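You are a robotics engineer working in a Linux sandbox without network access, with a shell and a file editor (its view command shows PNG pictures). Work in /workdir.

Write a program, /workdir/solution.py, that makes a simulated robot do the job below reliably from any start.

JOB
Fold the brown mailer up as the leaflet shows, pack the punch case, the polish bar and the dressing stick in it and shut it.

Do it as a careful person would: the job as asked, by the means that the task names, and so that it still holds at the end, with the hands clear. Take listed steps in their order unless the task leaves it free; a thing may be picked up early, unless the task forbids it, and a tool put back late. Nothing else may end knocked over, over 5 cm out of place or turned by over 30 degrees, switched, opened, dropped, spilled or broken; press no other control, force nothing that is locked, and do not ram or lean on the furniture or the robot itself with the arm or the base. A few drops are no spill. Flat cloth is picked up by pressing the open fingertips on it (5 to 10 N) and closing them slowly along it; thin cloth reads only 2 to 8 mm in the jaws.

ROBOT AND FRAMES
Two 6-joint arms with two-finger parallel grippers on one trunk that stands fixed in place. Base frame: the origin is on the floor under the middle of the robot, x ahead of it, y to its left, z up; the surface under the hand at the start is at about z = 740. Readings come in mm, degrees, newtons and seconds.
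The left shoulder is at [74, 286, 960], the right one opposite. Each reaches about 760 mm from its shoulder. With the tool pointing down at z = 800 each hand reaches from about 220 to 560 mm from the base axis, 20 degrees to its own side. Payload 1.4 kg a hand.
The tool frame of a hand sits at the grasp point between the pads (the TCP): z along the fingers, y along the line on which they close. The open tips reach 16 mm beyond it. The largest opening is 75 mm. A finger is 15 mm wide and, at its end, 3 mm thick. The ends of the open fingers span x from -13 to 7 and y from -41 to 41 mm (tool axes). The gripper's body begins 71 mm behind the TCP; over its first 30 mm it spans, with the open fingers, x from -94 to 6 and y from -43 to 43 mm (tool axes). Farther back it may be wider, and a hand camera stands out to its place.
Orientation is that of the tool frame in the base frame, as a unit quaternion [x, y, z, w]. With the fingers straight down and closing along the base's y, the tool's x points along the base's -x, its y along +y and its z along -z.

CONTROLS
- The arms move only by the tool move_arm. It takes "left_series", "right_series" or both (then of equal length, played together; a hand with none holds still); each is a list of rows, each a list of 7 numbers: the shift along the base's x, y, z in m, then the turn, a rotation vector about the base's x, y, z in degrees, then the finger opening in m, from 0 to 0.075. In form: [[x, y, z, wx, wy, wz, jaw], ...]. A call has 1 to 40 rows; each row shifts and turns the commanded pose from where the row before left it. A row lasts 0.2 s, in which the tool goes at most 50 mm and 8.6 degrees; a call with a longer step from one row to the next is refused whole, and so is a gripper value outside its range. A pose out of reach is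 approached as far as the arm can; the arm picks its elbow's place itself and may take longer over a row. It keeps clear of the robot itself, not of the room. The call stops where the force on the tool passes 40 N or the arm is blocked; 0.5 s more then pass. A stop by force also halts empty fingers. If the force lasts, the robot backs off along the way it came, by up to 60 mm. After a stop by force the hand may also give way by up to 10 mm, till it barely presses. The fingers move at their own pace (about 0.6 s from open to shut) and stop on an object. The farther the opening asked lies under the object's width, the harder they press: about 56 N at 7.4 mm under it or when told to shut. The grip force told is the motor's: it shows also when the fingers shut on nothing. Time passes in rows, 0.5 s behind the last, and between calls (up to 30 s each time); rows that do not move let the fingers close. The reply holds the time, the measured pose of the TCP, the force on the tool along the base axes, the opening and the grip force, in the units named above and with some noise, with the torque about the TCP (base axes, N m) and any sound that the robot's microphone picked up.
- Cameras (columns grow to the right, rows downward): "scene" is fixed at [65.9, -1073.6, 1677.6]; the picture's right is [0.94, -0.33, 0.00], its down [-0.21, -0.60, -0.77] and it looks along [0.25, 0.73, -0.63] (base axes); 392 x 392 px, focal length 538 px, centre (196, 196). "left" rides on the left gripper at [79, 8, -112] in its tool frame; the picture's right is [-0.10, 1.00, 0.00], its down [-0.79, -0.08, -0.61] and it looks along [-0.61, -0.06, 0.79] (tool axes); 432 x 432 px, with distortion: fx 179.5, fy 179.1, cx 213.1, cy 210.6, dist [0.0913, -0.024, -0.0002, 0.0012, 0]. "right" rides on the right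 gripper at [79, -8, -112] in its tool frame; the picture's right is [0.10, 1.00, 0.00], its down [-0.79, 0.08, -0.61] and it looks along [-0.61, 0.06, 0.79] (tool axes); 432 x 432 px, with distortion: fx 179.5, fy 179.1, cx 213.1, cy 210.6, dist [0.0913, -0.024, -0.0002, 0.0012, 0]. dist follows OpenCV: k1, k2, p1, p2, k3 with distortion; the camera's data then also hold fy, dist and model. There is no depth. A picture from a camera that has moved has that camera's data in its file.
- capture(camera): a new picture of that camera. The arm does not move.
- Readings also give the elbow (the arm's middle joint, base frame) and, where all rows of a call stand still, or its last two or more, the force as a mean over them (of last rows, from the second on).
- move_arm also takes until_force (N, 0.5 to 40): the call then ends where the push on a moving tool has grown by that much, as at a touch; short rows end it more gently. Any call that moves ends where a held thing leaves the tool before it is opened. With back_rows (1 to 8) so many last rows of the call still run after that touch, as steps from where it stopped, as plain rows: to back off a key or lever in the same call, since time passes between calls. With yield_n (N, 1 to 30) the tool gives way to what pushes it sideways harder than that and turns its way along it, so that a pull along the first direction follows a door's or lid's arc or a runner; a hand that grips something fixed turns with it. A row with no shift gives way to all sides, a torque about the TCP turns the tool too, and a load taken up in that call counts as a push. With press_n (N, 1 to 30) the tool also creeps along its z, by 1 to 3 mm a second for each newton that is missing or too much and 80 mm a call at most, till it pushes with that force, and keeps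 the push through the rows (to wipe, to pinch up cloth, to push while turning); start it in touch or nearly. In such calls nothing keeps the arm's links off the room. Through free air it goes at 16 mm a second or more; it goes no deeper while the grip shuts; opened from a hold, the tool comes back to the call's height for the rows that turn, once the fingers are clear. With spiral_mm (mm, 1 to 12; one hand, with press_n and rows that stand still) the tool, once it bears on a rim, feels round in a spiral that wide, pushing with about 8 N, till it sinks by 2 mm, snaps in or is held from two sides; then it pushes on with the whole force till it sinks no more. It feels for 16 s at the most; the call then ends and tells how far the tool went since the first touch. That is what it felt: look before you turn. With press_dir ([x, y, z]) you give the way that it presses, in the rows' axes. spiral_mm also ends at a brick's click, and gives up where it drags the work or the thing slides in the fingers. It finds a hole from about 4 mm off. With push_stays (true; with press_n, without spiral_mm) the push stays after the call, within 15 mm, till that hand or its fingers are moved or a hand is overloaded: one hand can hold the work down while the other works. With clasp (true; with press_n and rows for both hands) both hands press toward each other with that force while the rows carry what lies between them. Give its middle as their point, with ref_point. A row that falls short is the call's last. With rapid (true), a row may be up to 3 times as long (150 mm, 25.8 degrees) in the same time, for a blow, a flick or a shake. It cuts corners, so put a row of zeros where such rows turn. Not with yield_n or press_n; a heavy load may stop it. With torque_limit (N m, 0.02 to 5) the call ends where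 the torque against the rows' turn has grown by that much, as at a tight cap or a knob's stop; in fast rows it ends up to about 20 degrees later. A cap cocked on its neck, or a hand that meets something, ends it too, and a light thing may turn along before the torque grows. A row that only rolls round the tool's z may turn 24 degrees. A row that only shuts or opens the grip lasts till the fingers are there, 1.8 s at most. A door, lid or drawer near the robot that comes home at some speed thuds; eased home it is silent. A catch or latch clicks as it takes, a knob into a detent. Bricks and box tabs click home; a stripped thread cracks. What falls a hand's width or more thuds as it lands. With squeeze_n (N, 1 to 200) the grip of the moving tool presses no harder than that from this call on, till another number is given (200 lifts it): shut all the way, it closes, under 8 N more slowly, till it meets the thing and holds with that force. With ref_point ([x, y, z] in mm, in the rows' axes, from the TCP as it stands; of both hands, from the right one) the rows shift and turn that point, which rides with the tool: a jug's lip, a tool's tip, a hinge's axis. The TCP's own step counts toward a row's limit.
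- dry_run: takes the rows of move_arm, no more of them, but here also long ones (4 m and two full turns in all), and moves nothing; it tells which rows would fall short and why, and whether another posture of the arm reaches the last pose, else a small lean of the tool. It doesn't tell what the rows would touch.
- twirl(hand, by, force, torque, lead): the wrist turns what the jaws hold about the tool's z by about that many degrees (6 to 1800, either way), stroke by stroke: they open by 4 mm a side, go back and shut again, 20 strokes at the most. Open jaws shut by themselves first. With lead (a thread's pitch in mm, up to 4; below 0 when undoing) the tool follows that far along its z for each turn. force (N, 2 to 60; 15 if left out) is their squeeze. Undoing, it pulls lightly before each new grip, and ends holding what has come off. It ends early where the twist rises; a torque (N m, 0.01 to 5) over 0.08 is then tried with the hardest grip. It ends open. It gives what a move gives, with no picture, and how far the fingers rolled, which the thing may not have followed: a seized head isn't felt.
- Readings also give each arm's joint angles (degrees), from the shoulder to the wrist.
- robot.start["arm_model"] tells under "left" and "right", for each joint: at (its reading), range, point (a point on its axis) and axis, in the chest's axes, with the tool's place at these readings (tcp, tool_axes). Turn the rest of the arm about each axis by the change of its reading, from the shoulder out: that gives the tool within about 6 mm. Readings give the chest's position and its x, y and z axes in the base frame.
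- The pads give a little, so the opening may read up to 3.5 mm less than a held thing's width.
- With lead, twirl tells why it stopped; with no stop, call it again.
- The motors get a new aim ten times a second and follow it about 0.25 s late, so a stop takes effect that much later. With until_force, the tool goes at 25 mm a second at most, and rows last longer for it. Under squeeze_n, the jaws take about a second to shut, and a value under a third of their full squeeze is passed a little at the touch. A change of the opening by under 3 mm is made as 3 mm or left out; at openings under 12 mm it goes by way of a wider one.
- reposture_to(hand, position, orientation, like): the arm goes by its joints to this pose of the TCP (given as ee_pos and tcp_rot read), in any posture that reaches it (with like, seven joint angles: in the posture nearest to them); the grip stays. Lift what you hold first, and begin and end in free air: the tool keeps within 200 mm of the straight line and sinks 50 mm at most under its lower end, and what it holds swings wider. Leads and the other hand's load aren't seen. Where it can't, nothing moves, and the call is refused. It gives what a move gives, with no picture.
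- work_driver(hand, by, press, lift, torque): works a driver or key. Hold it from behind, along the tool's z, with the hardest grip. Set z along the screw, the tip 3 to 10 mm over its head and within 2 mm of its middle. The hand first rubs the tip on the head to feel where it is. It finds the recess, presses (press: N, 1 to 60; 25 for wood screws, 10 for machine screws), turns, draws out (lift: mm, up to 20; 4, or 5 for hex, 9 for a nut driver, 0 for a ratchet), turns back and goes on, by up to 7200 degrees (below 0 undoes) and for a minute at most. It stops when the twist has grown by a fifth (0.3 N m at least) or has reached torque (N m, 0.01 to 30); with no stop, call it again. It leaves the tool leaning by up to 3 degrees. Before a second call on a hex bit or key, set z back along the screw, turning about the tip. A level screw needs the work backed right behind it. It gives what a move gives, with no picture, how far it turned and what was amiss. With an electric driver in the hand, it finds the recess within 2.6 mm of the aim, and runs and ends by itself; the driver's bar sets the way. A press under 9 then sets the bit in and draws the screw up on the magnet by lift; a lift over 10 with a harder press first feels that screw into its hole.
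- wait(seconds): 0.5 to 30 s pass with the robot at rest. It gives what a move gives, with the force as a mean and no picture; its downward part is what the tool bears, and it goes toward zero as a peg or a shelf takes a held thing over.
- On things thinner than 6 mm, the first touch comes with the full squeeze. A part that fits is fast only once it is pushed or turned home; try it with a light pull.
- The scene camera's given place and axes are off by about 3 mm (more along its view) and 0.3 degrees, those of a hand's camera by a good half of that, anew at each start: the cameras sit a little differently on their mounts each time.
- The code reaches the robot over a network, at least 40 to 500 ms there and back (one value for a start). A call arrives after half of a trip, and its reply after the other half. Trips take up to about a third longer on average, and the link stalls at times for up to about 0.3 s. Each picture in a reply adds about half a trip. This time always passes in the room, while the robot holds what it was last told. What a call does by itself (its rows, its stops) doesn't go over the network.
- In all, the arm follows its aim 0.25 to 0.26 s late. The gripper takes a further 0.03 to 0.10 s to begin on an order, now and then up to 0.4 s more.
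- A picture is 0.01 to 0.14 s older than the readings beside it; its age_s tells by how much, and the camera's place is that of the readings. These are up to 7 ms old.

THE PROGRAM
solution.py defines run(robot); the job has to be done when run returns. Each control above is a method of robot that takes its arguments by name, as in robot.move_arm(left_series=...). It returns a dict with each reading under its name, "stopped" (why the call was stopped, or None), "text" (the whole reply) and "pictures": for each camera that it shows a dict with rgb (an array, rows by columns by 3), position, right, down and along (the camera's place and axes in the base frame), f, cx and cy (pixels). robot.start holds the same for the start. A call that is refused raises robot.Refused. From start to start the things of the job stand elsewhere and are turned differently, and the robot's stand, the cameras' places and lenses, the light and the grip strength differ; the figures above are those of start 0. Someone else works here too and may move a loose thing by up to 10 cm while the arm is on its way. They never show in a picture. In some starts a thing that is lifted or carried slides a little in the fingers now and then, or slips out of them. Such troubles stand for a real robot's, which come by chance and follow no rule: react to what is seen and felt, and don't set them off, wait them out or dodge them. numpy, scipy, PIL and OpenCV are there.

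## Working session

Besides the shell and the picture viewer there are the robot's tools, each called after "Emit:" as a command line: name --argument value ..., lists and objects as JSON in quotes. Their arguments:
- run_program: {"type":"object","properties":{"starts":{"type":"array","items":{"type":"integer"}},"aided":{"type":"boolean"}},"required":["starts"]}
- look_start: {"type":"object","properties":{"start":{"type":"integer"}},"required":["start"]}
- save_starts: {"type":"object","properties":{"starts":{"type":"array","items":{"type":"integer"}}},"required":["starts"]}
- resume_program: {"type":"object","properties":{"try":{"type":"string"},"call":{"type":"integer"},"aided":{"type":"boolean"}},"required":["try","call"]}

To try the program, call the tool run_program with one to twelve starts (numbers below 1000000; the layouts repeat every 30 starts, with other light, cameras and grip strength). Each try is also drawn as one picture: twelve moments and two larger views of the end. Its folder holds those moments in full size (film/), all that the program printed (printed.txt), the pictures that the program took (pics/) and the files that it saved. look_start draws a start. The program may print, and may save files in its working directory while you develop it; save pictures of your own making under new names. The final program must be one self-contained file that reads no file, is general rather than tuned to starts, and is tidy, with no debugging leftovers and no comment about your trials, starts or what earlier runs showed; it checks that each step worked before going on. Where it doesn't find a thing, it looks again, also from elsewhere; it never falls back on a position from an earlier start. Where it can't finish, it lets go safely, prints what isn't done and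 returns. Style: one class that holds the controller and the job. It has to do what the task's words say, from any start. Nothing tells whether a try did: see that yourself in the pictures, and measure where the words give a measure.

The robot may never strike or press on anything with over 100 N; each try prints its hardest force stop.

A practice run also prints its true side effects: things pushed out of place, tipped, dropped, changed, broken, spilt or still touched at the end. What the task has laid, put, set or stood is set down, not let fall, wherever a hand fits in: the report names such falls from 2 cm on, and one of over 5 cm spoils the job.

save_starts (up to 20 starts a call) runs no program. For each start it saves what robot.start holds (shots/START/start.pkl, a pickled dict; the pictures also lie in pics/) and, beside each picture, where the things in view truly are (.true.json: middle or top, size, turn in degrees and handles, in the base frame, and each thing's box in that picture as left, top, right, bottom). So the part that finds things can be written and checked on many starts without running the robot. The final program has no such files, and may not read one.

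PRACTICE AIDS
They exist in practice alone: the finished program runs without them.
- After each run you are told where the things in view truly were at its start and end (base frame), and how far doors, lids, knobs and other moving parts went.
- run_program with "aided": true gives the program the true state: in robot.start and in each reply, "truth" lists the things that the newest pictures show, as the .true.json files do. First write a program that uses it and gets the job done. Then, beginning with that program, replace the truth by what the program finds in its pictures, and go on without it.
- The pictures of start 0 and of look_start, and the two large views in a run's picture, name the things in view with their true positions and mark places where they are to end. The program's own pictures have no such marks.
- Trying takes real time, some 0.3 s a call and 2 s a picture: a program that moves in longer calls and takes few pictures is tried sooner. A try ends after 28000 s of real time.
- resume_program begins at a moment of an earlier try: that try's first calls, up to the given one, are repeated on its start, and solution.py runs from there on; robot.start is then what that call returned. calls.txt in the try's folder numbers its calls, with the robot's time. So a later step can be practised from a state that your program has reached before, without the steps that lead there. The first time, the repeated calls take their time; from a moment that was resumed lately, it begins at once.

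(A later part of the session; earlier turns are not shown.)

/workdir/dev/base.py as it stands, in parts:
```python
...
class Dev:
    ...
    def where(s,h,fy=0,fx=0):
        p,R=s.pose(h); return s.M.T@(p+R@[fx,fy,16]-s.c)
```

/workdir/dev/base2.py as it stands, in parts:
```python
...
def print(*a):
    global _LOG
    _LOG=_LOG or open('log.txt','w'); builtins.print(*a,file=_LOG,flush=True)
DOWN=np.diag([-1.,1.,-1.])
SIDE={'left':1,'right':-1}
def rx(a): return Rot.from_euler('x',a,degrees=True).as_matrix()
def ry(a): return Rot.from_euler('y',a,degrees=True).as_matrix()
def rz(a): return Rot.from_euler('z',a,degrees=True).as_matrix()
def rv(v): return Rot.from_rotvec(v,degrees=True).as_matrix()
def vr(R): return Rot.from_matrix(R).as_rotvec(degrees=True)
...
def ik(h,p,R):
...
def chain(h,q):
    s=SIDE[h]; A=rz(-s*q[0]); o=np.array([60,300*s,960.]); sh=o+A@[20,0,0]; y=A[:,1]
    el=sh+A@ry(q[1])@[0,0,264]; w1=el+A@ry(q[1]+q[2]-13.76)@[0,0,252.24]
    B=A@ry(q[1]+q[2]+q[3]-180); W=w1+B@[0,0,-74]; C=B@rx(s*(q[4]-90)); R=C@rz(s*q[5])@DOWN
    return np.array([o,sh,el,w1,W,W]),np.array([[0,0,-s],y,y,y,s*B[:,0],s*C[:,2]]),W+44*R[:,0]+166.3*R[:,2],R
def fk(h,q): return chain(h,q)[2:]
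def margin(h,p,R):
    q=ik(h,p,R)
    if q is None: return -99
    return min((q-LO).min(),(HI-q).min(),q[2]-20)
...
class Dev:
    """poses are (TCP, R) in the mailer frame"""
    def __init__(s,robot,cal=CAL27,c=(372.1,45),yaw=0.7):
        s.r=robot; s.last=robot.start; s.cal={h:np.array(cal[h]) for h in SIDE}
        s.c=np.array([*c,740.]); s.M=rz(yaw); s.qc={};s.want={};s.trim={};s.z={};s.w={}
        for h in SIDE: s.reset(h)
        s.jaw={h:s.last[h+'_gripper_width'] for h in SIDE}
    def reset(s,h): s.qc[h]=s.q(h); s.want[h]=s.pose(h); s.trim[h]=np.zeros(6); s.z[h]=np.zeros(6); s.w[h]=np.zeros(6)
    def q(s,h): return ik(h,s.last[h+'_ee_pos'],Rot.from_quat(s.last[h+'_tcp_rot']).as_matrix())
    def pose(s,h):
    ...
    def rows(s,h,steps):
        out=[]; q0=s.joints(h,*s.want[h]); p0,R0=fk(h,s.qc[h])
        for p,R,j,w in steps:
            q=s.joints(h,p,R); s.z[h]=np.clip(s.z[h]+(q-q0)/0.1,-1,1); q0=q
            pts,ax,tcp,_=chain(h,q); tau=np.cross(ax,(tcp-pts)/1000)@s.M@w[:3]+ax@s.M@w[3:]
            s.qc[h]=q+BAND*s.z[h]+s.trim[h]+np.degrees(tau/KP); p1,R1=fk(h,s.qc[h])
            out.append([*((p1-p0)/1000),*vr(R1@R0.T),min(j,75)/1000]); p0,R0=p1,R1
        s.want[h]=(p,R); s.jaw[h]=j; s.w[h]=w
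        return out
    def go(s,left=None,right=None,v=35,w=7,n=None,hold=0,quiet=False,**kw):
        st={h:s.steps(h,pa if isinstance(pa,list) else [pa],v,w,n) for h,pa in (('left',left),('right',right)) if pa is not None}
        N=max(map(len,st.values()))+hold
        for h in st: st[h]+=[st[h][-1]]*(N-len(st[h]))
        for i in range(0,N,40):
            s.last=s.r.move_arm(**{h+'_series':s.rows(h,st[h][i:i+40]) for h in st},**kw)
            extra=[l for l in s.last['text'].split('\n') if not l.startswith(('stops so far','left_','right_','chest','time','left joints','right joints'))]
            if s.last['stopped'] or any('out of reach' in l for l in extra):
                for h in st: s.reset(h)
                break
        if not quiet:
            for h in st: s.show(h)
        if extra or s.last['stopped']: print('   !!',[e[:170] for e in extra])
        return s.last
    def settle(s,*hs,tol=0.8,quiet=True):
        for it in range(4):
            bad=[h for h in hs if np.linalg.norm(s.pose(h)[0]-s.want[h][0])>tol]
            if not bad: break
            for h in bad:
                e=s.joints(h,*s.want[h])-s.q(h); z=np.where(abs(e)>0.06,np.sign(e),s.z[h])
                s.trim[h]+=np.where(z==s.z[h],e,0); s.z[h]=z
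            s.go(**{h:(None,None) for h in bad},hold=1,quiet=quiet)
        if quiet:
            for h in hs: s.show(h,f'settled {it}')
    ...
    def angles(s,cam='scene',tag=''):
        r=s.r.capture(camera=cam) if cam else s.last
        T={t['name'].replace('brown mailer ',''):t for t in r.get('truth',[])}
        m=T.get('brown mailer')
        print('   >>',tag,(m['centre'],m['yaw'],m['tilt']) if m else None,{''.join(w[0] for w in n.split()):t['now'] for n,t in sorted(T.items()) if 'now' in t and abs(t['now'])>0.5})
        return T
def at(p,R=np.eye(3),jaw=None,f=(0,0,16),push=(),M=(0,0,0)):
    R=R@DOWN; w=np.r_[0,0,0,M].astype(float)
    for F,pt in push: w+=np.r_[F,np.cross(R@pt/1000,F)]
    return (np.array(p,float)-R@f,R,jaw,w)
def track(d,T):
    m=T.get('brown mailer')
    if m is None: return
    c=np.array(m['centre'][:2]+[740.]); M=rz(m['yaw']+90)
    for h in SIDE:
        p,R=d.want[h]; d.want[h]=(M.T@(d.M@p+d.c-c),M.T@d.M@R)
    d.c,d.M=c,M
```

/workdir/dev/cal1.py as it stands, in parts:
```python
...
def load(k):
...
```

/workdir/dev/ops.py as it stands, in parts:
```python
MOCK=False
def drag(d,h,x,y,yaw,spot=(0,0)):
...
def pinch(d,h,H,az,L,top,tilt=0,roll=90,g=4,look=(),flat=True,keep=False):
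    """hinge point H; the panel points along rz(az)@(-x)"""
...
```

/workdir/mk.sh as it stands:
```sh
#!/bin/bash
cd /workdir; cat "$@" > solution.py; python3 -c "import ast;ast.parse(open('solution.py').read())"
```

View /workdir/v/a.png

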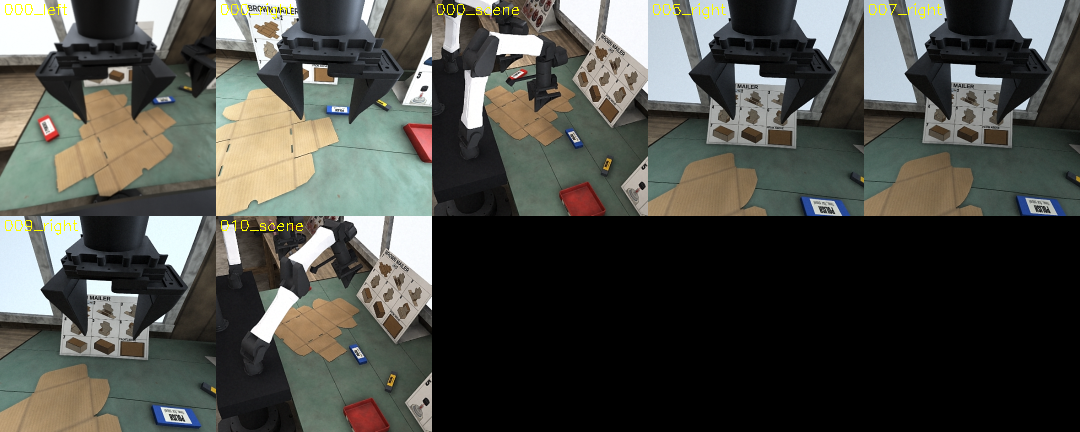

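```bash
cd /workdir && python3 mont.py 004_start0 right k=5 s=0.5
```

```text
runs/004_start0 (648, 1080, 3)
```

View /workdir/v/a.png

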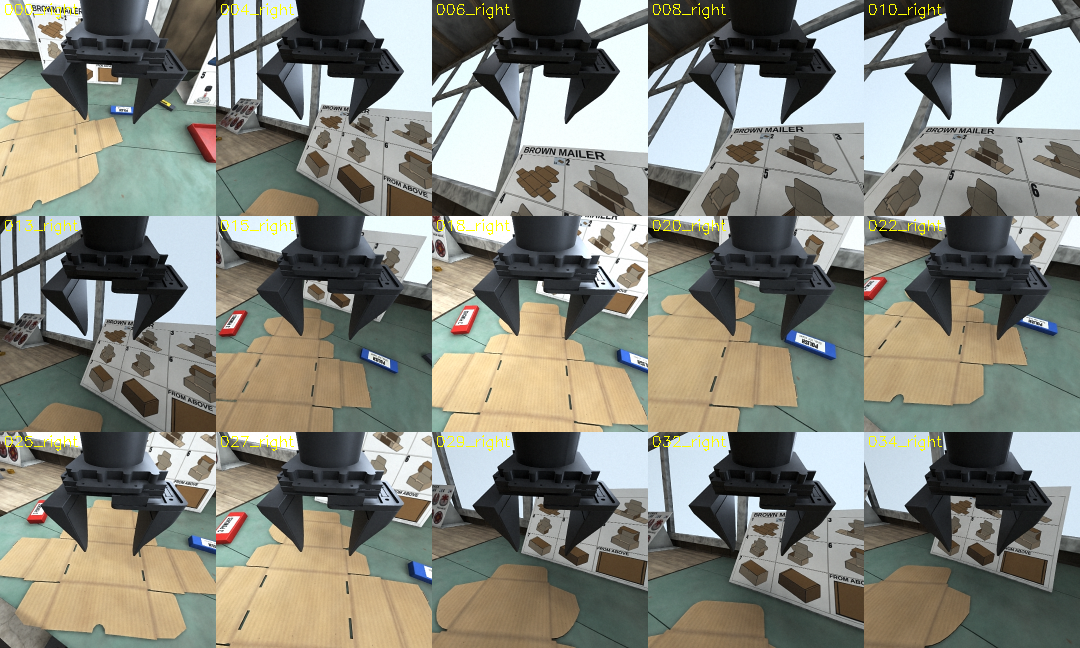

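```bash
cd /workdir && python3 - <<'E'
import cv2,numpy as np
ims=[]
for n,c in ((10,(0,230,432,432)),(32,(150,130,432,400)),(13,(160,190,432,432))):
    im=cv2.imread(f'runs/004_start0/pics/{n:03d}_right.png')[::-1,::-1][c[1]:c[3],c[0]:c[2]]
    s=560/im.shape[0] if n!=10 else 2.7
    ims.append(cv2.resize(im,None,fx=s,fy=s,interpolation=cv2.INTER_CUBIC))
b=np.hstack([i[:560] for i in ims[1:]]); a=ims[0]; W=max(a.shape[1],b.shape[1])
pad=lambda i:np.pad(i,((0,0),(0,W-i.shape[1]),(0,0)))
cv2.imwrite('v/a.png',np.vstack([pad(a),pad(b)]))
E
```

```text
(no output)
```

View /workdir/v/a.png

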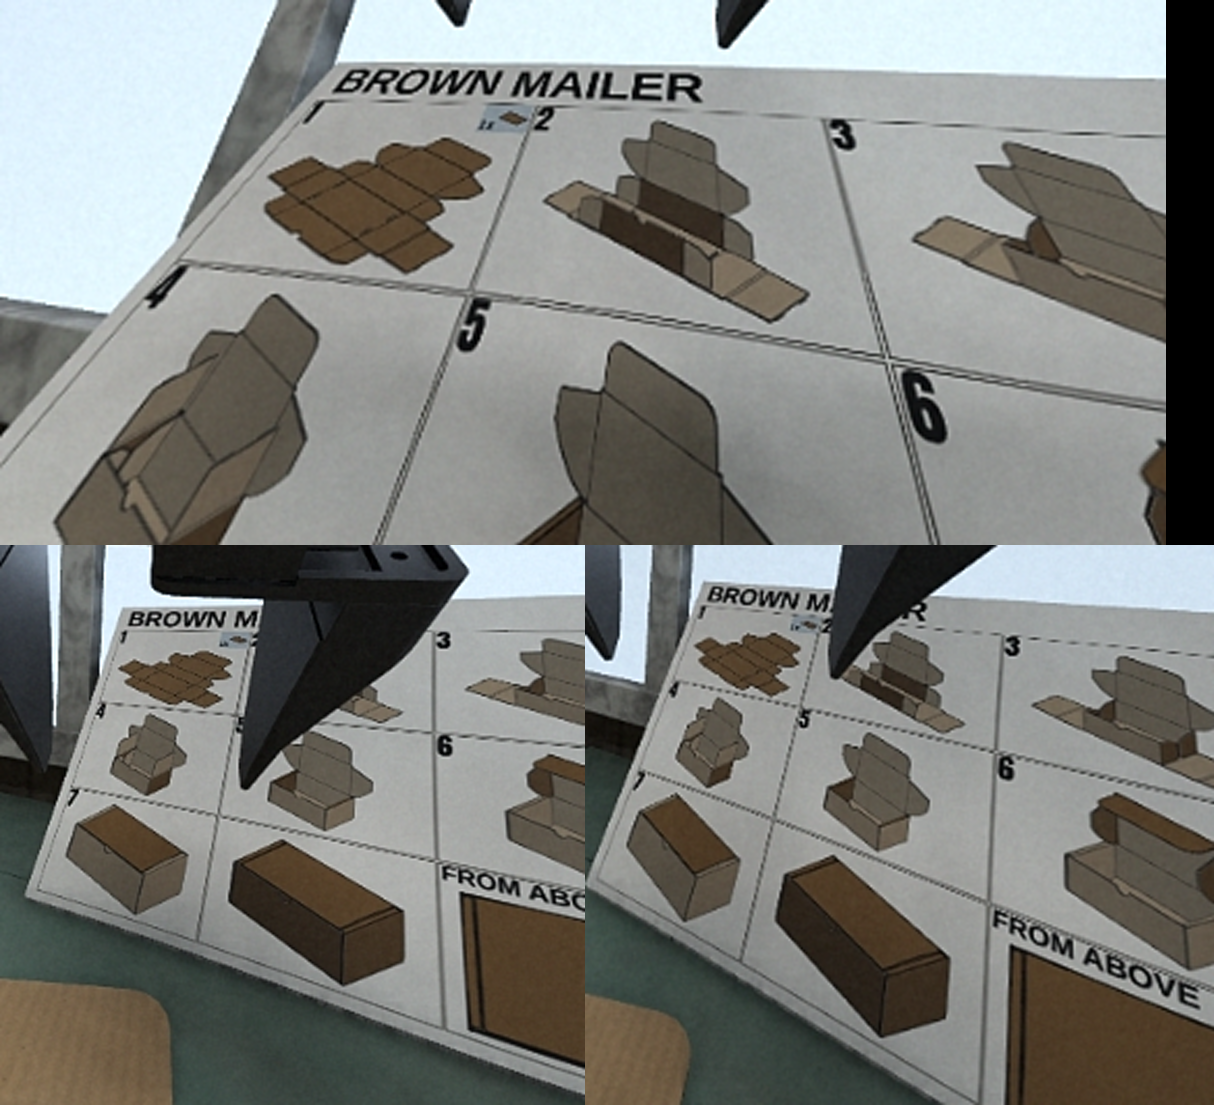

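```bash
cd /workdir
cat > dev/geo.py <<'E'
def _mir(pts): return pts+[(x,-y) for x,y in pts[::-1]]
PANELS={'base':(None,None,None,_mir([(-59,98),(59,98)])),
 'fw':('base',(-59,0),(0,1),_mir([(-121.5,0.01),(-124.4,7.1),(-131.5,10),(-131.5,95),(-59,95)])),
 'bw':('base',(59,0),(0,-1),_mir([(59,95),(131.7,95)])),
 'lid':('bw',(131.7,0),(0,-1),_mir([(131.7,87.3),(246.7,87.3)])),
 'tuck':('lid',(246.7,0),(0,-1),_mir([(246.7,85),(290,83),(305,78),(311,70),(313,60)]))}
_ear=[(130,95),(127.5,125),(113.5,150.3),(65,150.3),(61.5,146.5),(61.5,95)]
_wing=[(133.5,87.3),(135.5,100),(140,110),(147,120),(157,131),(170,143),(181,152),(216,152),(238,87.3)]
for _n,_s in (('l',1),('r',-1)):
    _f=lambda pts,k=1:[(k*x,_s*y) for x,y in pts]
    PANELS[_n+'fe']=('fw',(0,_s*95),(_s,0),_f(_ear,-1)); PANELS[_n+'be']=('bw',(0,_s*95),(_s,0),_f(_ear))
    PANELS[_n+'wing']=('lid',(0,_s*87.3),(_s,0),_f(_wing))
    PANELS[_n+'ow']=('base',(0,_s*98),(_s,0),_f([(-59.7,98),(-59.7,171.3),(59.7,171.3),(59.7,98)]))
    PANELS[_n+'wt']=(_n+'ow',(0,_s*171.3),(_s,0),_f([(-57,171.3),(-57,178.2),(57,178.2),(57,171.3)]))
    PANELS[_n+'iw']=(_n+'wt',(0,_s*178.2),(_s,0),_f([(-56,178.2),(-54.3,249.3),(-41,249.3),(-41,253),(-21,253),(-21,249.3),(21,249.3),(21,253),(41,253),(41,249.3),(54.3,249.3),(56,178.2)]))
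def frame(n,A):
    """(R,t): flat blank coordinates -> mailer frame"""
    par,pt,ax,_=PANELS[n]
    if par is None: return np.eye(3),np.zeros(3)
    R0,t0=frame(par,A); o=np.array([*pt,1.5]); R=rv(np.array([*ax,0.])*A.get(n,0))
    return R0@R,R0@(o-R@o)+t0
def spot(n,A,p): R,t=frame(n,A); return R@np.array([*p,1.5][:3],float)+t
def face(n,A,p,az,flip=1,j=None,F=(0,0,0),M=(0,0,0),at_=None,tilt=0):
    """face grip: tip at flat point p, hand lying toward azimuth az (flat), tilt lifts it off the panel's plane"""
    R,t=frame(n,A); Q=rz(az)@ry(-tilt); z=-Q[:,0]; y=flip*Q[:,2]; T=R@np.c_[np.cross(y,z),y,z]; tip=spot(n,A,p); tcp=tip-T@[-1,0,16]
    F=np.array(F,float); pt=tip if at_ is None else at_
    return (tcp,T,j,np.r_[F,np.array(M)+np.cross((pt-tcp)/1000,F)])
E
cat > dev/clear.py <<'E'
# offline: hand point cloud against the mailer, table and the other hand
import numpy as np,cv2
from scipy.spatial import cKDTree
def box(x,y,z,d=6):
    g=[np.linspace(a,b,max(2,int(abs(b-a)/d)+1)) for a,b in (x,y,z)]; P=np.stack(np.meshgrid(*g,indexing='ij'),-1); m=np.ones(P.shape[:3],bool); m[1:-1,1:-1,1:-1]=0; return P[m]
def hand(j,s):
    parts={}
    f=[]
    for z in np.arange(16,-61,-3.):
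        x0=np.interp(z,[-60,-55,-42,16],[-72,-70,-55,-9]); t=np.interp(z,[-60,0,16],[21,5,3])
        for x in np.linspace(x0,6.5,int((6.5-x0)/4)+2):
            for sg in (1,-1): f+=[(x,sg*j/2,z),(x,sg*(j/2+t),z)]
    parts['finger']=np.array(f); w=max(43,j/2+22)
    parts['rack']=np.r_[box((-94,-70),(-w,w),(-71,-60)),box((-94,6),(-43,43),(-88,-71))]
    a=np.radians(np.arange(0,360,15)); parts['cyl']=np.array([(-44+28*np.cos(b),28*np.sin(b),z) for b in a for z in np.arange(-200,-88,8.)])
    parts['cam']=np.r_[box((66,92),(8*s-13,8*s+13),(-133,-107)),box((-16,70),(8*s-5,8*s+5),(-125,-115))]
    return parts
def wrist(h,q):
    pts,ax,tcp,R=chain(h,q); out=[]
    a=np.radians(np.arange(0,360,30))
    def tube(p0,p1,r):
        d=(p1-p0)/np.linalg.norm(p1-p0); u=np.cross(d,[0.3,0.5,0.8]); u/=np.linalg.norm(u); v=np.cross(d,u)
        return [p0+(p1-p0)*t+r*(np.cos(b)*u+np.sin(b)*v) for t in np.linspace(0,1,int(np.linalg.norm(p1-p0)/10)+2) for b in a]
    W=pts[4]; out+=tube(W+(pts[3]-W)*0.4,W+(pts[3]-W)*1.4,32); out+=tube(pts[3],pts[2],30)
    return np.array(out)
def cloud(d,h,p,R,j):
    parts={k:v@R.T+p for k,v in hand(j,SIDE[h]).items()}
    try: parts['arm']=(wrist(h,ik(h,d.c+d.M@p,d.M@R))-d.c)@d.M
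    except Exception: pass
    return parts
def pdist(P,n,A):
    R,t=frame(n,A); L=(P-t)@R; poly=np.array(PANELS[n][3],float); a=poly; b=np.roll(poly,-1,0); e=b-a
    w=L[:,None,:2]-a; u=np.clip((w*e).sum(-1)/(e*e).sum(-1),0,1); de=np.linalg.norm(w-u[...,None]*e,axis=-1).min(1)
    cr=((a[:,1]>L[:,None,1])!=(b[:,1]>L[:,None,1]))&(L[:,None,0]<a[:,0]+(L[:,None,1]-a[:,1])*e[:,0]/np.where(e[:,1]==0,1e-9,e[:,1]))
    return np.hypot(np.where(cr.sum(1)%2==1,0,de),np.maximum(abs(L[:,2]-1.5)-1.5,0)).min()
def check(d,tag,A,lim=10,**poses):
    C={}; out=[]
    for h,po in poses.items():
        j=po[2] if po[2] is not None else 3; C[h]=cloud(d,h,po[0],po[1],j); q=ik(h,d.c+d.M@po[0],d.M@po[1])
        s=f"{h[0]} m{margin(h,d.c+d.M@po[0],d.M@po[1]):.0f} q{None if q is None else np.round(q).astype(int)}"
        for k,P in C[h].items():
            if P[:,2].min()<lim+(10 if k!='finger' else -5): s+=f' {k}/table {P[:,2].min():.0f}'
            for n in PANELS:
                v=pdist(P,n,A)
                if v<lim: s+=f' {k}/{n} {v:.0f}'
            B=P@d.M.T+d.c; B=B[(abs(B[:,1])<330)&(B[:,2]<900)]
            if len(B) and B[:,0].min()<195: s+=f' {k}/robot x={B[:,0].min():.0f}'
        out.append(s)
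    if len(C)==2:
        v=cKDTree(np.vstack(list(C['left'].values()))).query(np.vstack(list(C['right'].values())))[0].min(); out.append(f'hands {v:.0f}')
    builtins.print(tag,' | '.join(out))
class D:
    def __init__(s,x,y,yaw=0): s.c=np.array([x,y,740.]); s.M=rz(yaw)
E
cat > /tmp/t1.py <<'E'
for f in ('base2','geo','clear'): exec(open(f'/workdir/dev/{f}.py').read())
for x0 in (320,380):
    d=D(x0,20); print=builtins.print
    for a in (0,30,55):
        s=-1; jaw=67; po=at([198,s*91.3,0],rz(-s*90)@ry(a)@rz(90*s),jaw,(-1,-np.sign(s)*jaw/2,16)); check(d,f'pinch {a}',{'rwing':a},right=po)
    for flip in (1,-1):
      for beta in (0,25):
        print('x0',x0,'flip',flip,'beta',beta)
        for th,w in ((0,45),(30,35),(60,20),(90,5),(135,0),(155,0)):
            A={'bw':th,'rwing':w}; check(d,(th,w),A,right=face('rwing',A,(192,-125),-90+beta,flip))
E
python3 /tmp/t1.py
```

```text
pinch 0 r m-99 qNone finger/table 0 finger/lid 1 finger/rwing 0
pinch 30 r m-99 qNone finger/table -2 finger/lid 0 finger/rwing 0
pinch 55 r m-99 qNone finger/table -2 finger/lid 0 finger/rwing 0
x0 320 flip 1 beta 0
(0, 45) r m43 q[ 9 65 63 44 46 12] finger/rwing 0
(30, 35) r m37 q[  7  38 109  -5  39  10] finger/rwing 0
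(60, 20) r m22 q[  4  31 134 -51  24   5] finger/rwing 0
(90, 5) r m-6 q[  3  39 146 -94   8   0] finger/rwing 0
(135, 0) r m-48 q[   4   63  163 -136    4  -45] finger/rwing 0 rack/robot x=189 arm/robot x=149
(155, 0) r m-67 q[   5   87  158 -155    5  -65] finger/rwing 0 finger/robot x=185 rack/table 16 rack/robot x=156 cyl/robot x=192 cam/table 14 arm/robot x=114
x0 320 flip 1 beta 25
(0, 45) r m-99 qNone finger/rwing 0 rack/table 19
(30, 35) r m29 q[ 10  58  62  59  41 -17] finger/rwing 0
(60, 20) r m32 q[  9  30 105  26  34 -34] finger/rwing 0
(90, 5) r m26 q[  9  13 131   9  28 -59] finger/rwing 0
(135, 0) r m-4 q[ 19  25 179 -86  40 -70] finger/rwing 0 rack/robot x=164 cyl/robot x=183
(155, 0) r m-81 q[  27  100  172 -169   51  -76] finger/rwing 0 finger/robot x=162 rack/robot x=124 cyl/robot x=115 cam/robot x=193 arm/robot x=48
x0 320 flip -1 beta 0
(0, 45) r m-47 q[  11   48   98   24   46 -165] finger/rwing 0
(30, 35) r m-50 q[   9   35  131  -25   40 -168] finger/rwing 0
(60, 20) r m-56 q[   5   47  142  -75   24 -174] finger/rwing 0
(90, 5) r m-62 q[   3   62  138 -110    8  180] finger/rwing 0
(135, 0) r m-37 q[   3   72  142 -125    3  135] finger/rwing 0 rack/table -1 rack/riw 1
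(155, 0) r m-43 q[   3   81  141 -131    3  115] finger/rwing 0 finger/riw 5 rack/table -21 rack/riw 0 cyl/table 12 cyl/riw 9 cam/robot x=165 arm/table 8 arm/robot x=192
x0 320 flip -1 beta 25
(0, 45) r m-49 q[  9  80  33  93  46 167] finger/rwing 0
(30, 35) r m-42 q[  7  43  95  43  41 160] finger/rwing 0
(60, 20) r m-21 q[  4  31 121  15  32 139] finger/rwing 0
(90, 5) r m11 q[  2  27 133   4  26 107] finger/rwing 0
(135, 0) r m11 q[  3  42 164 -76  27  95] finger/rwing 0 arm/robot x=166
(155, 0) r m-40 q[   4   78  162 -128   29   94] finger/rwing 0 rack/table -3 rack/riw 0 rack/robot x=195 cyl/robot x=185 cam/robot x=116 arm/robot x=116
pinch 0 r m-99 qNone finger/table 0 finger/lid 1 finger/rwing 0
pinch 30 r m-99 qNone finger/table -2 finger/lid 0 finger/rwing 0
pinch 55 r m-99 qNone finger/table -2 finger/lid 0 finger/rwing 0
x0 380 flip 1 beta 0
(0, 45) r m-99 qNone finger/rwing 0
(30, 35) r m37 q[ 6 48 89  6 39  9] finger/rwing 0
(60, 20) r m21 q[  4  39 118 -41  23   5] finger/rwing 0
(90, 5) r m4 q[  2  43 131 -84   7   0] finger/rwing 0
(135, 0) r m-28 q[   3   55  152 -116    3  -45] finger/rwing 0
(155, 0) r m-46 q[   3   74  150 -134    3  -65] finger/rwing 0 rack/table 16 cam/table 14 arm/robot x=174
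x0 380 flip 1 beta 25
(0, 45) r m-99 qNone finger/rwing 0 rack/table 19
(30, 35) r m-99 qNone finger/rwing 0
(60, 20) r m31 q[  8  42  84  36  33 -36] finger/rwing 0
(90, 5) r m26 q[  8  24 114  16  28 -62] finger/rwing 0
(135, 0) r m9 q[ 13  21 166 -66  36 -74] finger/rwing 0
(155, 0) r m-46 q[  17   72  168 -134   41  -79] finger/rwing 0 rack/robot x=184 cyl/robot x=175 arm/robot x=106
x0 380 flip -1 beta 0
(0, 45) r m-49 q[   9   59   75   37   46 -167] finger/rwing 0
(30, 35) r m-52 q[   8   43  114  -15   39 -170] finger/rwing 0
(60, 20) r m-57 q[   4   50  128  -62   24 -175] finger/rwing 0
(90, 5) r m-62 q[  2  63 124 -97   7 180] finger/rwing 0
(135, 0) r m-21 q[   2   69  131 -109    2  135] finger/rwing 0 rack/table -1 rack/riw 1
(155, 0) r m-28 q[   2   75  130 -116    2  115] finger/rwing 0 finger/riw 5 rack/table -21 rack/riw 0 cyl/table 12 cyl/riw 9 arm/table 8
x0 380 flip -1 beta 25
(0, 45) r m-99 qNone finger/rwing 0
(30, 35) r m-40 q[  6  55  72  55  41 158] finger/rwing 0
(60, 20) r m-19 q[  4  40 103  24  32 137] finger/rwing 0
(90, 5) r m12 q[  2  36 117  13  26 106] finger/rwing 0
(135, 0) r m24 q[  3  40 151 -59  27  94] finger/rwing 0
(155, 0) r m-17 q[   3   65  153 -105   28   93] finger/rwing 0 rack/table -3 rack/riw 0 cam/robot x=176 arm/robot x=176
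```

```bash
cd /workdir && cat > /tmp/t1.py <<'E'
for f in ('base2','geo','clear'): exec(open(f'/workdir/dev/{f}.py').read())
print=builtins.print
for x0 in (320,390):
    d=D(x0,20)
    for a in (0,35,45,55):
        s=-1; jaw=58; po=at([89,s*99,0],rz(-s*90)@ry(a)@rx(-5)@rz(90*s),jaw,(-1,-np.sign(s)*jaw/2,16)); check(d,f'pinch {a}',{'rbe':a},right=po)
    for flip in (1,):
      for beta in (15,35):
        print('x0',x0,'flip',flip,'beta',beta)
        for th,w in ((0,45),(30,45),(60,40),(90,30),(90,90),(80,120)):
            A={'bw':th,'rbe':w,'lid':-10*(th>10)}; check(d,(th,w),A,right=face('rbe',A,(92,-128),-90+beta,flip))
E
python3 /tmp/t1.py
```

```text
pinch 0 r m51 q[27 46 93 37 92 27] finger/table -1 finger/bw 1 finger/rbe 0
pinch 35 r m9 q[ 39  69  52  79 120  43] finger/table -2 finger/bw 0 finger/rbe 0
pinch 45 r m-99 qNone finger/table -3 finger/bw 0 finger/rbe 0
pinch 55 r m-99 qNone finger/table -3 finger/bw 0 finger/rbe 0
x0 320 flip 1 beta 15
(0, 45) r m34 q[11 60 76 54 44  0] finger/rbe 0
(30, 45) r m48 q[ 13  34 117   8  50   3] finger/rbe 0
(60, 40) r m28 q[ 15  26 147 -41  53  -2] finger/rbe 0
(90, 30) r m-8 q[ 14  49 159 -96  46 -15] finger/rbe 0 cam/table -23 cam/riw 0 arm/robot x=173
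(90, 90) r m11 q[ 62  43 153 -77 148  26] finger/rbe 0 cyl/robot x=141 cam/table -23 cam/fw 0 cam/rfe 0 cam/robot x=178 arm/robot x=114
(80, 120) r m22 q[ 62  45 106  38 156  94] finger/rbe 0 cyl/robot x=188 cam/table 3 cam/fw 0 cam/robot x=194
x0 320 flip 1 beta 35
(0, 45) r m-99 qNone finger/rbe 0 rack/table 1 rack/rwing 2
(30, 45) r m41 q[ 15  49  87  47  52 -11] finger/rbe 0
(60, 40) r m49 q[ 18  26 126   3  57 -13] finger/rbe 0 rack/rwing 7
(90, 30) r m22 q[ 20  23 153 -43  58 -26] finger/rbe 0 rack/rwing 1
(90, 90) r m29 q[ 54  24 146 -29 132  39] finger/rbe 0 cam/robot x=171
(80, 120) r m36 q[ 55  37 107  35 137  82] finger/rbe 0
pinch 0 r m39 q[23 59 67 49 92 23] finger/table -1 finger/bw 1 finger/rbe 0
pinch 35 r m-99 qNone finger/table -2 finger/bw 0 finger/rbe 0
pinch 45 r m-99 qNone finger/table -3 finger/bw 0 finger/rbe 0
pinch 55 r m-99 qNone finger/table -3 finger/bw 0 finger/rbe 0
x0 390 flip 1 beta 15
(0, 45) r m7 q[ 9 84 27 81 44 -2] finger/rbe 0
(30, 45) r m48 q[11 45 96 20 50  0] finger/rbe 0
(60, 40) r m45 q[ 12  34 130 -29  50  -5] finger/rbe 0
(90, 30) r m10 q[ 10  46 144 -78  43 -17] finger/rbe 0 cam/table -23 cam/riw 0
(90, 90) r m11 q[ 50  46 144 -77 137  17] finger/rbe 0 cam/table -23 cam/fw 0 cam/rfe 0 arm/robot x=164
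(80, 120) r m22 q[ 53  46 102  20 156  73] finger/rbe 0 cam/table 3 cam/fw 0
x0 390 flip 1 beta 35
(0, 45) r m-99 qNone finger/rbe 0 rack/table 1 rack/rwing 2
(30, 45) r m23 q[ 13  66  54  65  52 -14] finger/rbe 0
(60, 40) r m54 q[ 15  37 107  13  56 -17] finger/rbe 0 rack/rwing 7
(90, 30) r m39 q[ 16  30 136 -32  55 -29] finger/rbe 0 rack/rwing 1
(90, 90) r m39 q[ 44  30 136 -32 125  29] finger/rbe 0
(80, 120) r m42 q[ 47  43  96  32 136  71] finger/rbe 0
```

```bash
cd /workdir
cat dev/e7.py dev/e10.py dev/e16.py; grep -h ">>" runs/03[0-2]_start27/log.txt | cut -c1-170 | head -30
```

```text
def run(robot):
    d=Dev(robot); d.go(left=at([-40,300,200]),quiet=True)
    drag(d,'right',410,0,0)
    y=-60
    P=pinch(d,'right',(-59,y),0,72.5,28,0)
    d.go(right=[P(12,b) for b in (15,0)],quiet=True)
    P=pinch(d,'right',(-59,y),0,72.5,45,25,look=(30,),g=1,flat=False)
    d.go(right=[P(12,b) for b in (30,15,0)],quiet=True)
    G=lambda a,r,j=None,off=0,dz=0:at(np.array([-59,y,1.5+dz])+ry(a-90)@[off,0,r],ry(a-90)@rx(np.clip(a-80,0,45))@rz(90),j)
    d.go(right=G(55,42,75,-12),v=10); track(d,d.angles('right'))
    d.go(right=[G(55,36,j,-12*j/75) for j in (60,45,30,15,0)],n=2,squeeze_n=200); d.angles('right')
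    for a,b in ((70,55),(90,60),(105,70),(120,80),(135,90)):
        d.go(right=[G(c,36,dz=-3) for c in (a-12,a-6,a)],quiet=True); d.angles('right',a)
        d.go(right=[G(c,36,dz=0) for c in np.linspace(a,b,5)],quiet=True); d.go(right=G(b,36,60),hold=3,quiet=True); track(d,d.angles('right','free'))
        d.go(right=G(b,36,0),hold=3,quiet=True)
    d.go(right=G(90,36,60),hold=3); d.go(right=G(90,120)); d.angles('right'); d.angles()
def run(robot):
    d=Dev(robot); track(d,d.angles('right')); y=-30
    d.go(left=at([20,60,60],rx(-35),0),right=at([-110,y,100],rx(25)@rz(60),0),quiet=True)
    d.go(left=[at([30,60,1],rx(-35),0,(7,0,16)),at([30,60,1],rx(-35),0,(7,0,16),[([0,0,-12],(7,0,16))])],v=15)
    R=rx(25)@rz(60)
    G=lambda a,r,F=0:at(np.array([-59,y,1.5])+ry(a-90)@[-2,0,r],R,0,(7,0,16),[(ry(a-90)@[F,0,0],(7,0,16))])
    d.go(right=G(50,55),v=15)
    for a,t in ((125,1),(125,10),(125,30),(125,120),(125,1),(125,300)):
        d.go(right=[G(b,55,np.clip((b-80)/14,0,6)) for b in np.linspace(70,a,9)],quiet=True); d.angles('right',a)
        for k in range(int(np.ceil(t/30))): robot.wait(seconds=min(t,30))
        d.angles('right',t)
        d.go(right=[G(b,55,np.clip((b-80)/14,0,6)) for b in np.linspace(a,55,9)],quiet=True); d.angles('right','free')
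    for k in range(4): robot.wait(seconds=30); d.angles('right','free')
def back_wall(d,top=155):
    W=lambda t,p,**k:wingpose(1,t,p,40,15,**k); h='left'; th=60
    P=pinch(d,'right',(59,-117),180,69.5,th+1,0,roll=-90,g=-1,keep=True)
    d.go(left=W(th,th,r=115,off=-10,j=70),quiet=True); d.go(left=W(th,th,off=-12),v=20); d.angles(h)
    d.go(left=[W(th,th,off=-12*j/70,j=j) for j in (55,40,25,10,0)],n=2,hold=2,squeeze_n=200); d.angles(h,'grip')
    d.go(right=P(3,th,75),hold=2,quiet=True,squeeze_n=200); d.angles(h,'unpinch')
    d.go(right=[P(25,th-5),at([-35,-60,110],rx(35)@rz(60),0)],quiet=True); d.angles(h,'away')
    free=hold(d,'right',-35,-30,18); track(d,d.angles(h,'held'))
    a=th
    for b in (90,120,137,147,top):
        d.go(left=[W(t,th,F=1) for t in np.linspace(a,b,7)[1:]]); d.angles(h,b); a=b
    d.snap('scene')
    d.go(left=[W(t,p,F=f) for t,p,f in zip(np.linspace(top,88,10),np.linspace(th,42,10),np.linspace(1,0,10))]); d.angles(h,'back')
    d.go(left=W(88,42,j=60),hold=2); d.go(left=W(88,42,r=120)); d.angles(h,'free'); free(); track(d,d.angles())
def run(robot):
    d=Dev(robot); d.go(left=at([-40,300,200]),quiet=True)
    drag(d,'right',410,20,0)
    back_wall(d)
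   >>  ([439.0, 43.0, 741.0], -91.0, 0) {'fw': 68.0, 'lbe': 1.2, 'lfe': 0.9, 'lwt': 0.7, 'rbe': 1.0, 'rfe': 89.4, 'riw': 114.9, 'row': 89.7, 'rwt': 20.1}
   >> 15 ([439.0, 43.0, 741.0], -91.0, 0) {'fw': 67.8, 'lbe': 1.2, 'lfe': 0.9, 'lwt': 0.7, 'rbe': 1.0, 'rfe': 89.4, 'riw': 114.7, 'row': 89.6, 'rwt': 20.8}
   >> 25 ([439.0, 43.0, 741.0], -91.0, 0) {'fw': 67.9, 'lbe': 1.2, 'lfe': 0.9, 'lwt': 0.7, 'rbe': 1.0, 'rfe': 89.3, 'riw': 112.3, 'row': 89.5, 'rwt': 25.2}
   >> 40 ([439.0, 43.0, 741.0], -91.0, 0) {'fw': 67.8, 'lbe': 1.2, 'lfe': 0.9, 'lwt': 0.7, 'rbe': 1.0, 'rfe': 89.3, 'riw': 112.6, 'row': 89.5, 'rwt': 25.0}
   >> 200 ([439.0, 43.0, 741.0], -91.0, 0) {'fw': 67.9, 'lbe': 1.1, 'lfe': 0.9, 'lwt': 0.7, 'rbe': 1.0, 'rfe': 89.5, 'riw': 114.0, 'row': 89.8, 'rwt': 27.4}
   >> open ([439.0, 43.0, 741.0], -91.0, 0) {'fw': 68.0, 'lbe': 1.1, 'lfe': 0.9, 'lwt': 0.7, 'rbe': 1.0, 'rfe': 88.9, 'riw': 104.1, 'row': 88.5, 'rwt': 20.9}
   >>  ([439.0, 43.0, 741.0], -91.0, 0) {'fw': 68.0, 'lbe': 1.1, 'lfe': 0.9, 'lwt': 0.7, 'rbe': 1.0, 'rfe': 84.9, 'riw': 67.4, 'row': 52.8, 'rwt': 12.8}
   >>  ([439.0, 43.0, 741.0], -91.0, 0) {'fw': 68.0, 'lbe': 1.1, 'lfe': 0.9, 'lwt': 0.7, 'rbe': 1.0, 'rfe': 84.9, 'riw': 67.4, 'row': 52.8, 'rwt': 12.8}
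   >> drag ([392.0, 29.0, 741.0], -89.0, 0) {}
   >> drag ([397.0, 23.0, 741.0], -89.0, 0) {}
   >> drag ([399.0, 22.0, 742.0], -90.0, 0) {}
   >> 20 ([400.0, 22.0, 742.0], -89.0, 0) {'bw': 19.2, 'rbe': 8.9}
   >> 40 ([400.0, 22.0, 741.0], -89.0, 0) {'bw': 38.7, 'rbe': 7.9}
   >> 58 ([400.0, 22.0, 742.0], -89.0, 0) {'bw': 56.7, 'rbe': 7.0}
   >> free ([400.0, 22.0, 742.0], -89.0, 0) {'bw': 15.7, 'l': -1.3}
   >>  ([402.0, 22.0, 757.0], -89.0, 15) {'bw': 16.1, 'l': -1.1}
   >> drag ([399.0, 29.0, 741.0], -89.0, 0) {}
   >> drag ([408.0, 23.0, 741.0], -90.0, 0) {}
   >> 61 ([409.0, 23.0, 742.0], -89.0, 1) {'bw': 62.9, 'rbe': -8.7, 'row': 0.6}
   >>  ([409.0, 23.0, 742.0], -89.0, 1) {'bw': 62.9, 'rbe': -8.7, 'row': 0.6}
   >> grip ([407.0, 24.0, 743.0], -88.0, 1) {'bw': 52.9, 'llw': 39.5, 'l': 6.5, 'rbe': -2.4, 'rfe': 1.2, 'row': 0.9}
   >> unpinch ([406.0, 23.0, 743.0], -88.0, 1) {'bw': 52.6, 'llw': 39.4, 'l': 6.6, 'rbe': -1.5, 'rfe': 1.2, 'row': 0.9}
   >> away ([406.0, 23.0, 743.0], -88.0, 1) {'bw': 52.5, 'llw': 39.3, 'l': 6.6, 'rbe': -1.5, 'rfe': 1.2, 'row': 0.8}
   >> held ([407.0, 22.0, 742.0], -89.0, 0) {'bw': 56.2, 'fw': 0.8, 'llw': 40.4, 'l': 2.1, 'rbe': -1.5, 'rfe': 1.2, 'row': 0.8}
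   >> 90 ([401.0, 24.0, 741.0], -86.0, 0) {'bw': 72.7, 'fw': 0.8, 'llw': 39.9, 'l': -10.9, 'rbe': -1.5, 'rfe': 1.2}
   >> 120 ([399.0, 25.0, 741.0], -85.0, 0) {'bw': 81.7, 'fw': 0.8, 'llw': 38.8, 'l': -13.6, 'rbe': -1.5, 'rfe': 1.2}
   >> 137 ([397.0, 27.0, 744.0], -84.0, 2) {'bw': 68.4, 'fw': 2.0, 'llw': 38.0, 'l': 3.2, 'rbe': -1.5, 'rfe': 1.2}
   >> 147 ([387.0, 13.0, 741.0], -79.0, 0) {'bw': 60.2, 'llw': 33.7, 'l': 12.6, 'rbe': -1.4, 'rfe': 0.9}
```

```bash
cd /workdir && cat > /tmp/t1.py <<'E'
for f in ('base2','geo','clear'): exec(open(f'/workdir/dev/{f}.py').read())
print=builtins.print
for beta in (15,25,35,45):
  for w in (0,20):
    s=f'beta {beta} w {w}: '
    for x0,y0 in ((320,0),(360,0),(400,0),(360,-60),(360,60)):
        d=D(x0,y0); m=[]
        for th,l in ((58,0),(90,-5),(120,-5),(135,-5)):
            po=face('lwing',{'bw':th,'lid':l,'lwing':w},(192,125),90-beta,-1); m.append(round(margin('left',d.c+po[0],po[1])))
        s+=f'{m} '
    print(s)
d=D(340,0)
for th in (58,90,120,135):
    A={'bw':th,'lid':-5,'lwing':5}; check(d,th,A,left=face('lwing',A,(192,125),90-30,-1),right=at([-40,-85,3],rx(40)@rz(60),0,(7,0,16)))
E
python3 /tmp/t1.py
```

```text
beta 15 w 0: [9, 13, 14, 3] [-2, 13, 14, 12] [-99, 13, 14, 15] [11, 16, 23, 8] [-32, 2, -16, -30] 
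beta 15 w 20: [24, 25, -36, -87] [24, 26, -18, -66] [24, 26, -6, -49] [28, 35, -18, -57] [22, 18, 3, -67] 
beta 25 w 0: [5, 23, 17, -1] [-10, 23, 26, 8] [-99, 23, 26, 17] [11, 25, 25, 10] [-99, 17, 11, 7] 
beta 25 w 20: [30, 33, -4, -82] [30, 34, 5, -50] [30, 33, 14, -30] [33, 41, 9, -40] [30, 28, 6, -39] 
beta 35 w 0: [0, 33, 17, -3] [-99, 33, 26, 6] [-99, 33, 35, 15] [-99, 35, 27, 10] [-99, 25, 24, 9] 
beta 35 w 20: [37, 41, 0, -67] [30, 42, 8, -27] [19, 42, 17, -9] [38, 48, 13, -15] [19, 38, 8, -21] 
beta 45 w 0: [-7, 43, 20, -1] [-99, 39, 28, 7] [-99, 33, 36, 15] [-99, 45, 31, 13] [-99, 29, 28, 6] 
beta 45 w 20: [23, 49, 6, -11] [13, 51, 13, -4] [-99, 51, 21, 4] [18, 55, 19, 5] [7, 48, 12, -9] 
58 l m0 q[  5  64  49  88  28 -71] finger/lwing 0 | r m39 q[ 26  27 136  -3  55 -27] finger/table 2 finger/base 0 finger/row 8 | hands 221
90 l m29 q[  7  20 116  30  31 -67] finger/lwing 0 | r m39 q[ 26  27 136  -3  55 -27] finger/table 2 finger/base 0 finger/row 8 | hands 191
120 l m15 q[ 11  -2 160 -23  37 -65] finger/lwing 0 | r m39 q[ 26  27 136  -3  55 -27] finger/table 2 finger/base 0 finger/lid 0 finger/rwing 0 finger/row 8 rack/lid 0 rack/rwing 0 cyl/rwing 0 | hands 172
135 l m-2 q[ 14  14 177 -71  42 -66] finger/lwing 0 rack/robot x=192 | r m39 q[ 26  27 136  -3  55 -27] finger/table 2 finger/base 0 finger/lid 0 finger/rwing 0 finger/row 8 rack/lid 0 rack/rwing 0 cyl/rwing 0 | hands 174
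```

```bash
cd /workdir
python3 - <<'E'
s=open('/workdir/dev/base2.py').read()
s=s.replace("""            out.append([*((p1-p0)/1000),*vr(R1@R0.T),min(j,75)/1000]); p0,R0=p1,R1""","""            out.append(np.array([*((p1-p0)/1000),*vr(R1@R0.T),min(j,75)/1000])); p0,R0=p1,R1""")
s=s.replace("""        for i in range(0,N,40):
            s.last=s.r.move_arm(**{h+'_series':s.rows(h,st[h][i:i+40]) for h in st},**kw)
""","""        rows={h:s.rows(h,st[h]) for h in st}; out={h:[] for h in st}
        if MOCK: s.r.plan(s,st)
        for i in range(N):
            k=int(max(max(np.linalg.norm(r[i][:3])/0.048,np.linalg.norm(r[i][3:6])/8.4) for r in rows.values()))+1
            for h in st: out[h]+=[[*(rows[h][i][:6]/k),rows[h][i][6]]]*k
        for i in range(0,len(out[h]),40):
            s.last=s.r.move_arm(**{h+'_series':out[h][i:i+40] for h in st},**kw)
""")
s=s.replace("""    def settle(""","""    def travel(s,**goal):
        paths={}
        for h,g in goal.items():
            paths[h]=[]; a=s.want[h]
            for b in g if isinstance(g,list) else [g]:
                q0,q1=(ik(h,s.c+s.M@x[0],s.M@x[1]) for x in (a,b)); a=b
                n=int(max(abs(q1-q0).max()/7,np.linalg.norm(fk(h,q0)[0]-fk(h,q1)[0])/35))+1
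                for t in range(1,n+1):
                    p,R=fk(h,q0+(q1-q0)*t/n); paths[h].append((s.M.T@(p-s.c),s.M.T@R,b[2],np.zeros(6)))
        s.free=True; s.go(**paths,n=1,quiet=True); s.free=False
    def settle(""")
s=s.replace("s.qc={};","s.A={};s.free=False;s.qc={};")
open('/workdir/dev/base2.py','w').write(s)
E
cat > dev/ops2.py <<'E'
def park(s): return at([-40,s*290,190],rx(-s*10))
HAND={1:'left',-1:'right'}
def back_off(d,h,dist,j=None):
    p,R=d.want[h]; return (p-dist*R[:,2],R,j,np.zeros(6))
def holder(d,s,x,y,N=14,R=None):
    h=HAND[s]; R=rx(-s*35)@rz(-s*70) if R is None else R; f=(7,0,16); up=lambda z:at([x,y,z],R,0,f)
    d.travel(**{h:up(115)}); d.go(**{h:up(10)},v=20,quiet=True)
    d.go(**{h:[up(2),at([x,y,2],R,0,f,[([0,0,-N],f)])]},v=4,hold=1,quiet=True)
    return lambda:d.go(**{h:[up(2),up(115)]},quiet=True)
def back_wall(d,top=122):
    th=58
    d.travel(right=at([90,-117,90],rz(90),75),left=park(1))
    P=pinch(d,'right',(59,-117),180,69.5,th+1,0,roll=-90,g=-1,keep=True); d.A={'bw':th}
    def W(t,w,j=None,out=0,F=0,l=-3):
        A={'bw':t,'lid':l,'lwing':w}; n=frame('bw',A)[0][:,2]
        return face('lwing',A,(192+0.57*out,125+0.82*out),55,-1,j,F*(n*0.0052*(0.4*t+8)/0.0727-5*frame('bw',A)[0][:,0]),at_=spot('bw',A,(131.7,60)))
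    d.travel(left=W(th,12,60,out=70)); d.go(left=W(th,12),v=20); d.go(left=W(th,12,0),hold=3,squeeze_n=200); d.angles('left','grip')
    d.go(right=P(3,th,75),hold=2,quiet=True); d.go(right=[P(25,th-5),at([-20,-100,110],rx(35)@rz(90),0)],quiet=True); d.angles('left','away')
    free=holder(d,-1,-42,-70,18,rx(35)@rz(110)); track(d,d.angles('left','held'))
    a=th
    for b in (90,110,top):
        d.go(left=[W(t,np.interp(t,[58,100],[12,-2]),F=1) for t in np.linspace(a,b,6)[1:]]); d.angles('left',b); a=b
    d.go(left=[W(t,np.interp(t,[62,100],[4,-2]),F=(t-62)/(top-62)) for t in np.linspace(top,62,10)]); d.angles('left','back'); d.A={'bw':62,'lid':-2}
    d.go(left=W(62,4,50),hold=2); d.go(left=W(62,4,out=60)); d.angles('left','free'); d.travel(left=park(1)); free(); track(d,d.angles('right'))
def front_wall(d,top=152,y=-55):
    free=holder(d,1,10,75,14)
    d.travel(right=at([-95,y,110],rz(90),75))
    P=pinch(d,'right',(-59,y),0,72.5,35,0)
    d.go(right=[P(12,b) for b in (20,5)],quiet=True)
    def H(t,r,off=0,Fr=0,Ft=0,dep=9):
        u=ry(t)@[-1,0,0]; n=ry(t)@[0,0,1]; f=(-1,37.5,16-dep)
        return at(np.array([-59,y,1.5])+r*u+(off-1.5)*n,rz(90),75,f,[(Ft*n-Fr*u,f)])
    M=lambda t:0.0052*(0.4*t+8)
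    d.go(right=H(11,80),v=10); d.settle('right'); d.go(right=H(11,72.5,Fr=4),v=4,hold=1); d.angles('right','hook')
    a=11
    for b in (30,60,85):
        d.go(right=[H(t,72.5,Fr=np.interp(t,[40,80],[4,0]),Ft=M(t)/0.0725,dep=np.interp(t,[60,85],[9,14])) for t in np.linspace(a,b,6)[1:]]); d.angles('right',b); a=b
    for b in (110,135,145,top):
        d.go(right=[H(t,59,Ft=np.interp(t,[85,135,152],[3.5,5.5,9]),dep=0) for t in np.linspace(a,b,5)[1:]]); d.angles('right',b); a=b
    d.go(right=[H(t,59,Ft=np.interp(t,[83,152],[0,4]),dep=0) for t in np.linspace(top,75,10)]); d.angles('right','back')
    d.go(right=H(75,130,dep=0),quiet=True); d.A.update(fw=83,lfe=-25,rfe=-25); free(); track(d,d.angles('right'))
E
cat > dev/mock.py <<'E'
import pickle,sys,builtins,numpy as np,traceback
from scipy.spatial.transform import Rotation as Rot
g={}; exec(open('/workdir/solution.py').read().replace("open('log.txt','w')","open('/tmp/mocklog.txt','w')"),g); exec(open('/workdir/dev/clear.py').read(),g)
src=open('/workdir/solution.py').read().split('\n')
def where(): return [f.lineno for f in traceback.extract_stack() if f.filename=='<string>'][:-1]
class Mock:
    def __init__(s):
        s.start=pickle.load(open('/workdir/shots/27/start.pkl','rb')); s.r=dict(s.start); s.r['stopped']=None; s.r['text']=''; s.n=0; s.r['truth']=[]; s.at={}
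    def plan(s,d,st):
        worst={}; N=len(next(iter(st.values())))
        for i in sorted({*range(0,N,2),N-1}):
            for h in st: s.at[h]=st[h][i]
            C={h:g['cloud'](d,h,*s.at[h][:3]) for h in s.at}
            def note(k,v): worst[k]=min(worst.get(k,99),round(v))
            for h in st:
                for k,P in C[h].items():
                    if k=='finger' and not d.free: continue
                    note(f'{h[0]} {k}/table',P[:,2].min())
                    for n in g['PANELS']: note(f'{h[0]} {k}/{n}',g['pdist'](P,n,d.A))
                    B=P@d.M.T+d.c; B=B[(abs(B[:,1])<260)&(B[:,2]<900)]
                    if len(B): note(f'{h[0]} {k}/robot',B[:,0].min()-180)
            if len(C)==2: note('hands',g['cKDTree'](np.vstack(list(C['left'].values()))).query(np.vstack(list(C['right'].values())))[0].min()-12)
        bad={k:v for k,v in worst.items() if v<7}
        if bad: print('line',where(),bad)
    def move_arm(s,**k):
        s.n+=1
        for h in ('left','right'):
            p=np.array(s.r[h+'_ee_pos']); R=Rot.from_quat(s.r[h+'_tcp_rot']); worst=(99,)
            for row in k.get(h+'_series',[]):
                if np.linalg.norm(row[:3])>0.05 or np.linalg.norm(row[3:6])>8.6: print('row too long',s.n,h,np.round(row,3))
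                p=p+np.array(row[:3])*1000; R=Rot.from_rotvec(row[3:6],degrees=True)*R; m=g['margin'](h,p,R.as_matrix())
                if m<worst[0]: worst=(round(m,1),p,g['ik'](h,p,R.as_matrix()))
                s.r[h+'_gripper_width']=row[6]*1000
            if worst[0]<6: print('call',s.n,'line',where(),h,*worst)
            s.r[h+'_ee_pos']=list(p); s.r[h+'_tcp_rot']=list(R.as_quat())
        return dict(s.r)
    def capture(s,camera): return dict(s.r)
    def wait(s,seconds): return dict(s.r)
g['MOCK']=True; g['Dev'].settle=lambda *a,**k:None
g['run'](Mock())
E
cat > dev/e26.py <<'E'
def run(robot):
    d=Dev(robot); d.travel(left=park(1))
    drag(d,'right',350,10,0)
    back_wall(d)
    drag(d,'right',410,10,0,spot=(-25,0))
    front_wall(d)
E
./mk.sh dev/base2.py dev/geo.py dev/ops.py dev/ops2.py dev/e26.py; time python3 dev/mock.py
```

```text
Traceback (most recent call last):
  File "/workdir/dev/mock.py", line 40, in <module>
    g['run'](Mock())
    ~~~~~~~~^^^^^^^^
  File "<string>", line 270, in run
  File "<string>", line 242, in back_wall
  File "<string>", line 107, in travel
  File "<string>", line 83, in go
  File "<string>", line 73, in rows
  File "<string>", line 57, in joints
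RuntimeError: out of reach left [141.3 193.7 165.1]

real	0m3.436s
user	0m3.373s
sys	0m0.092s
```

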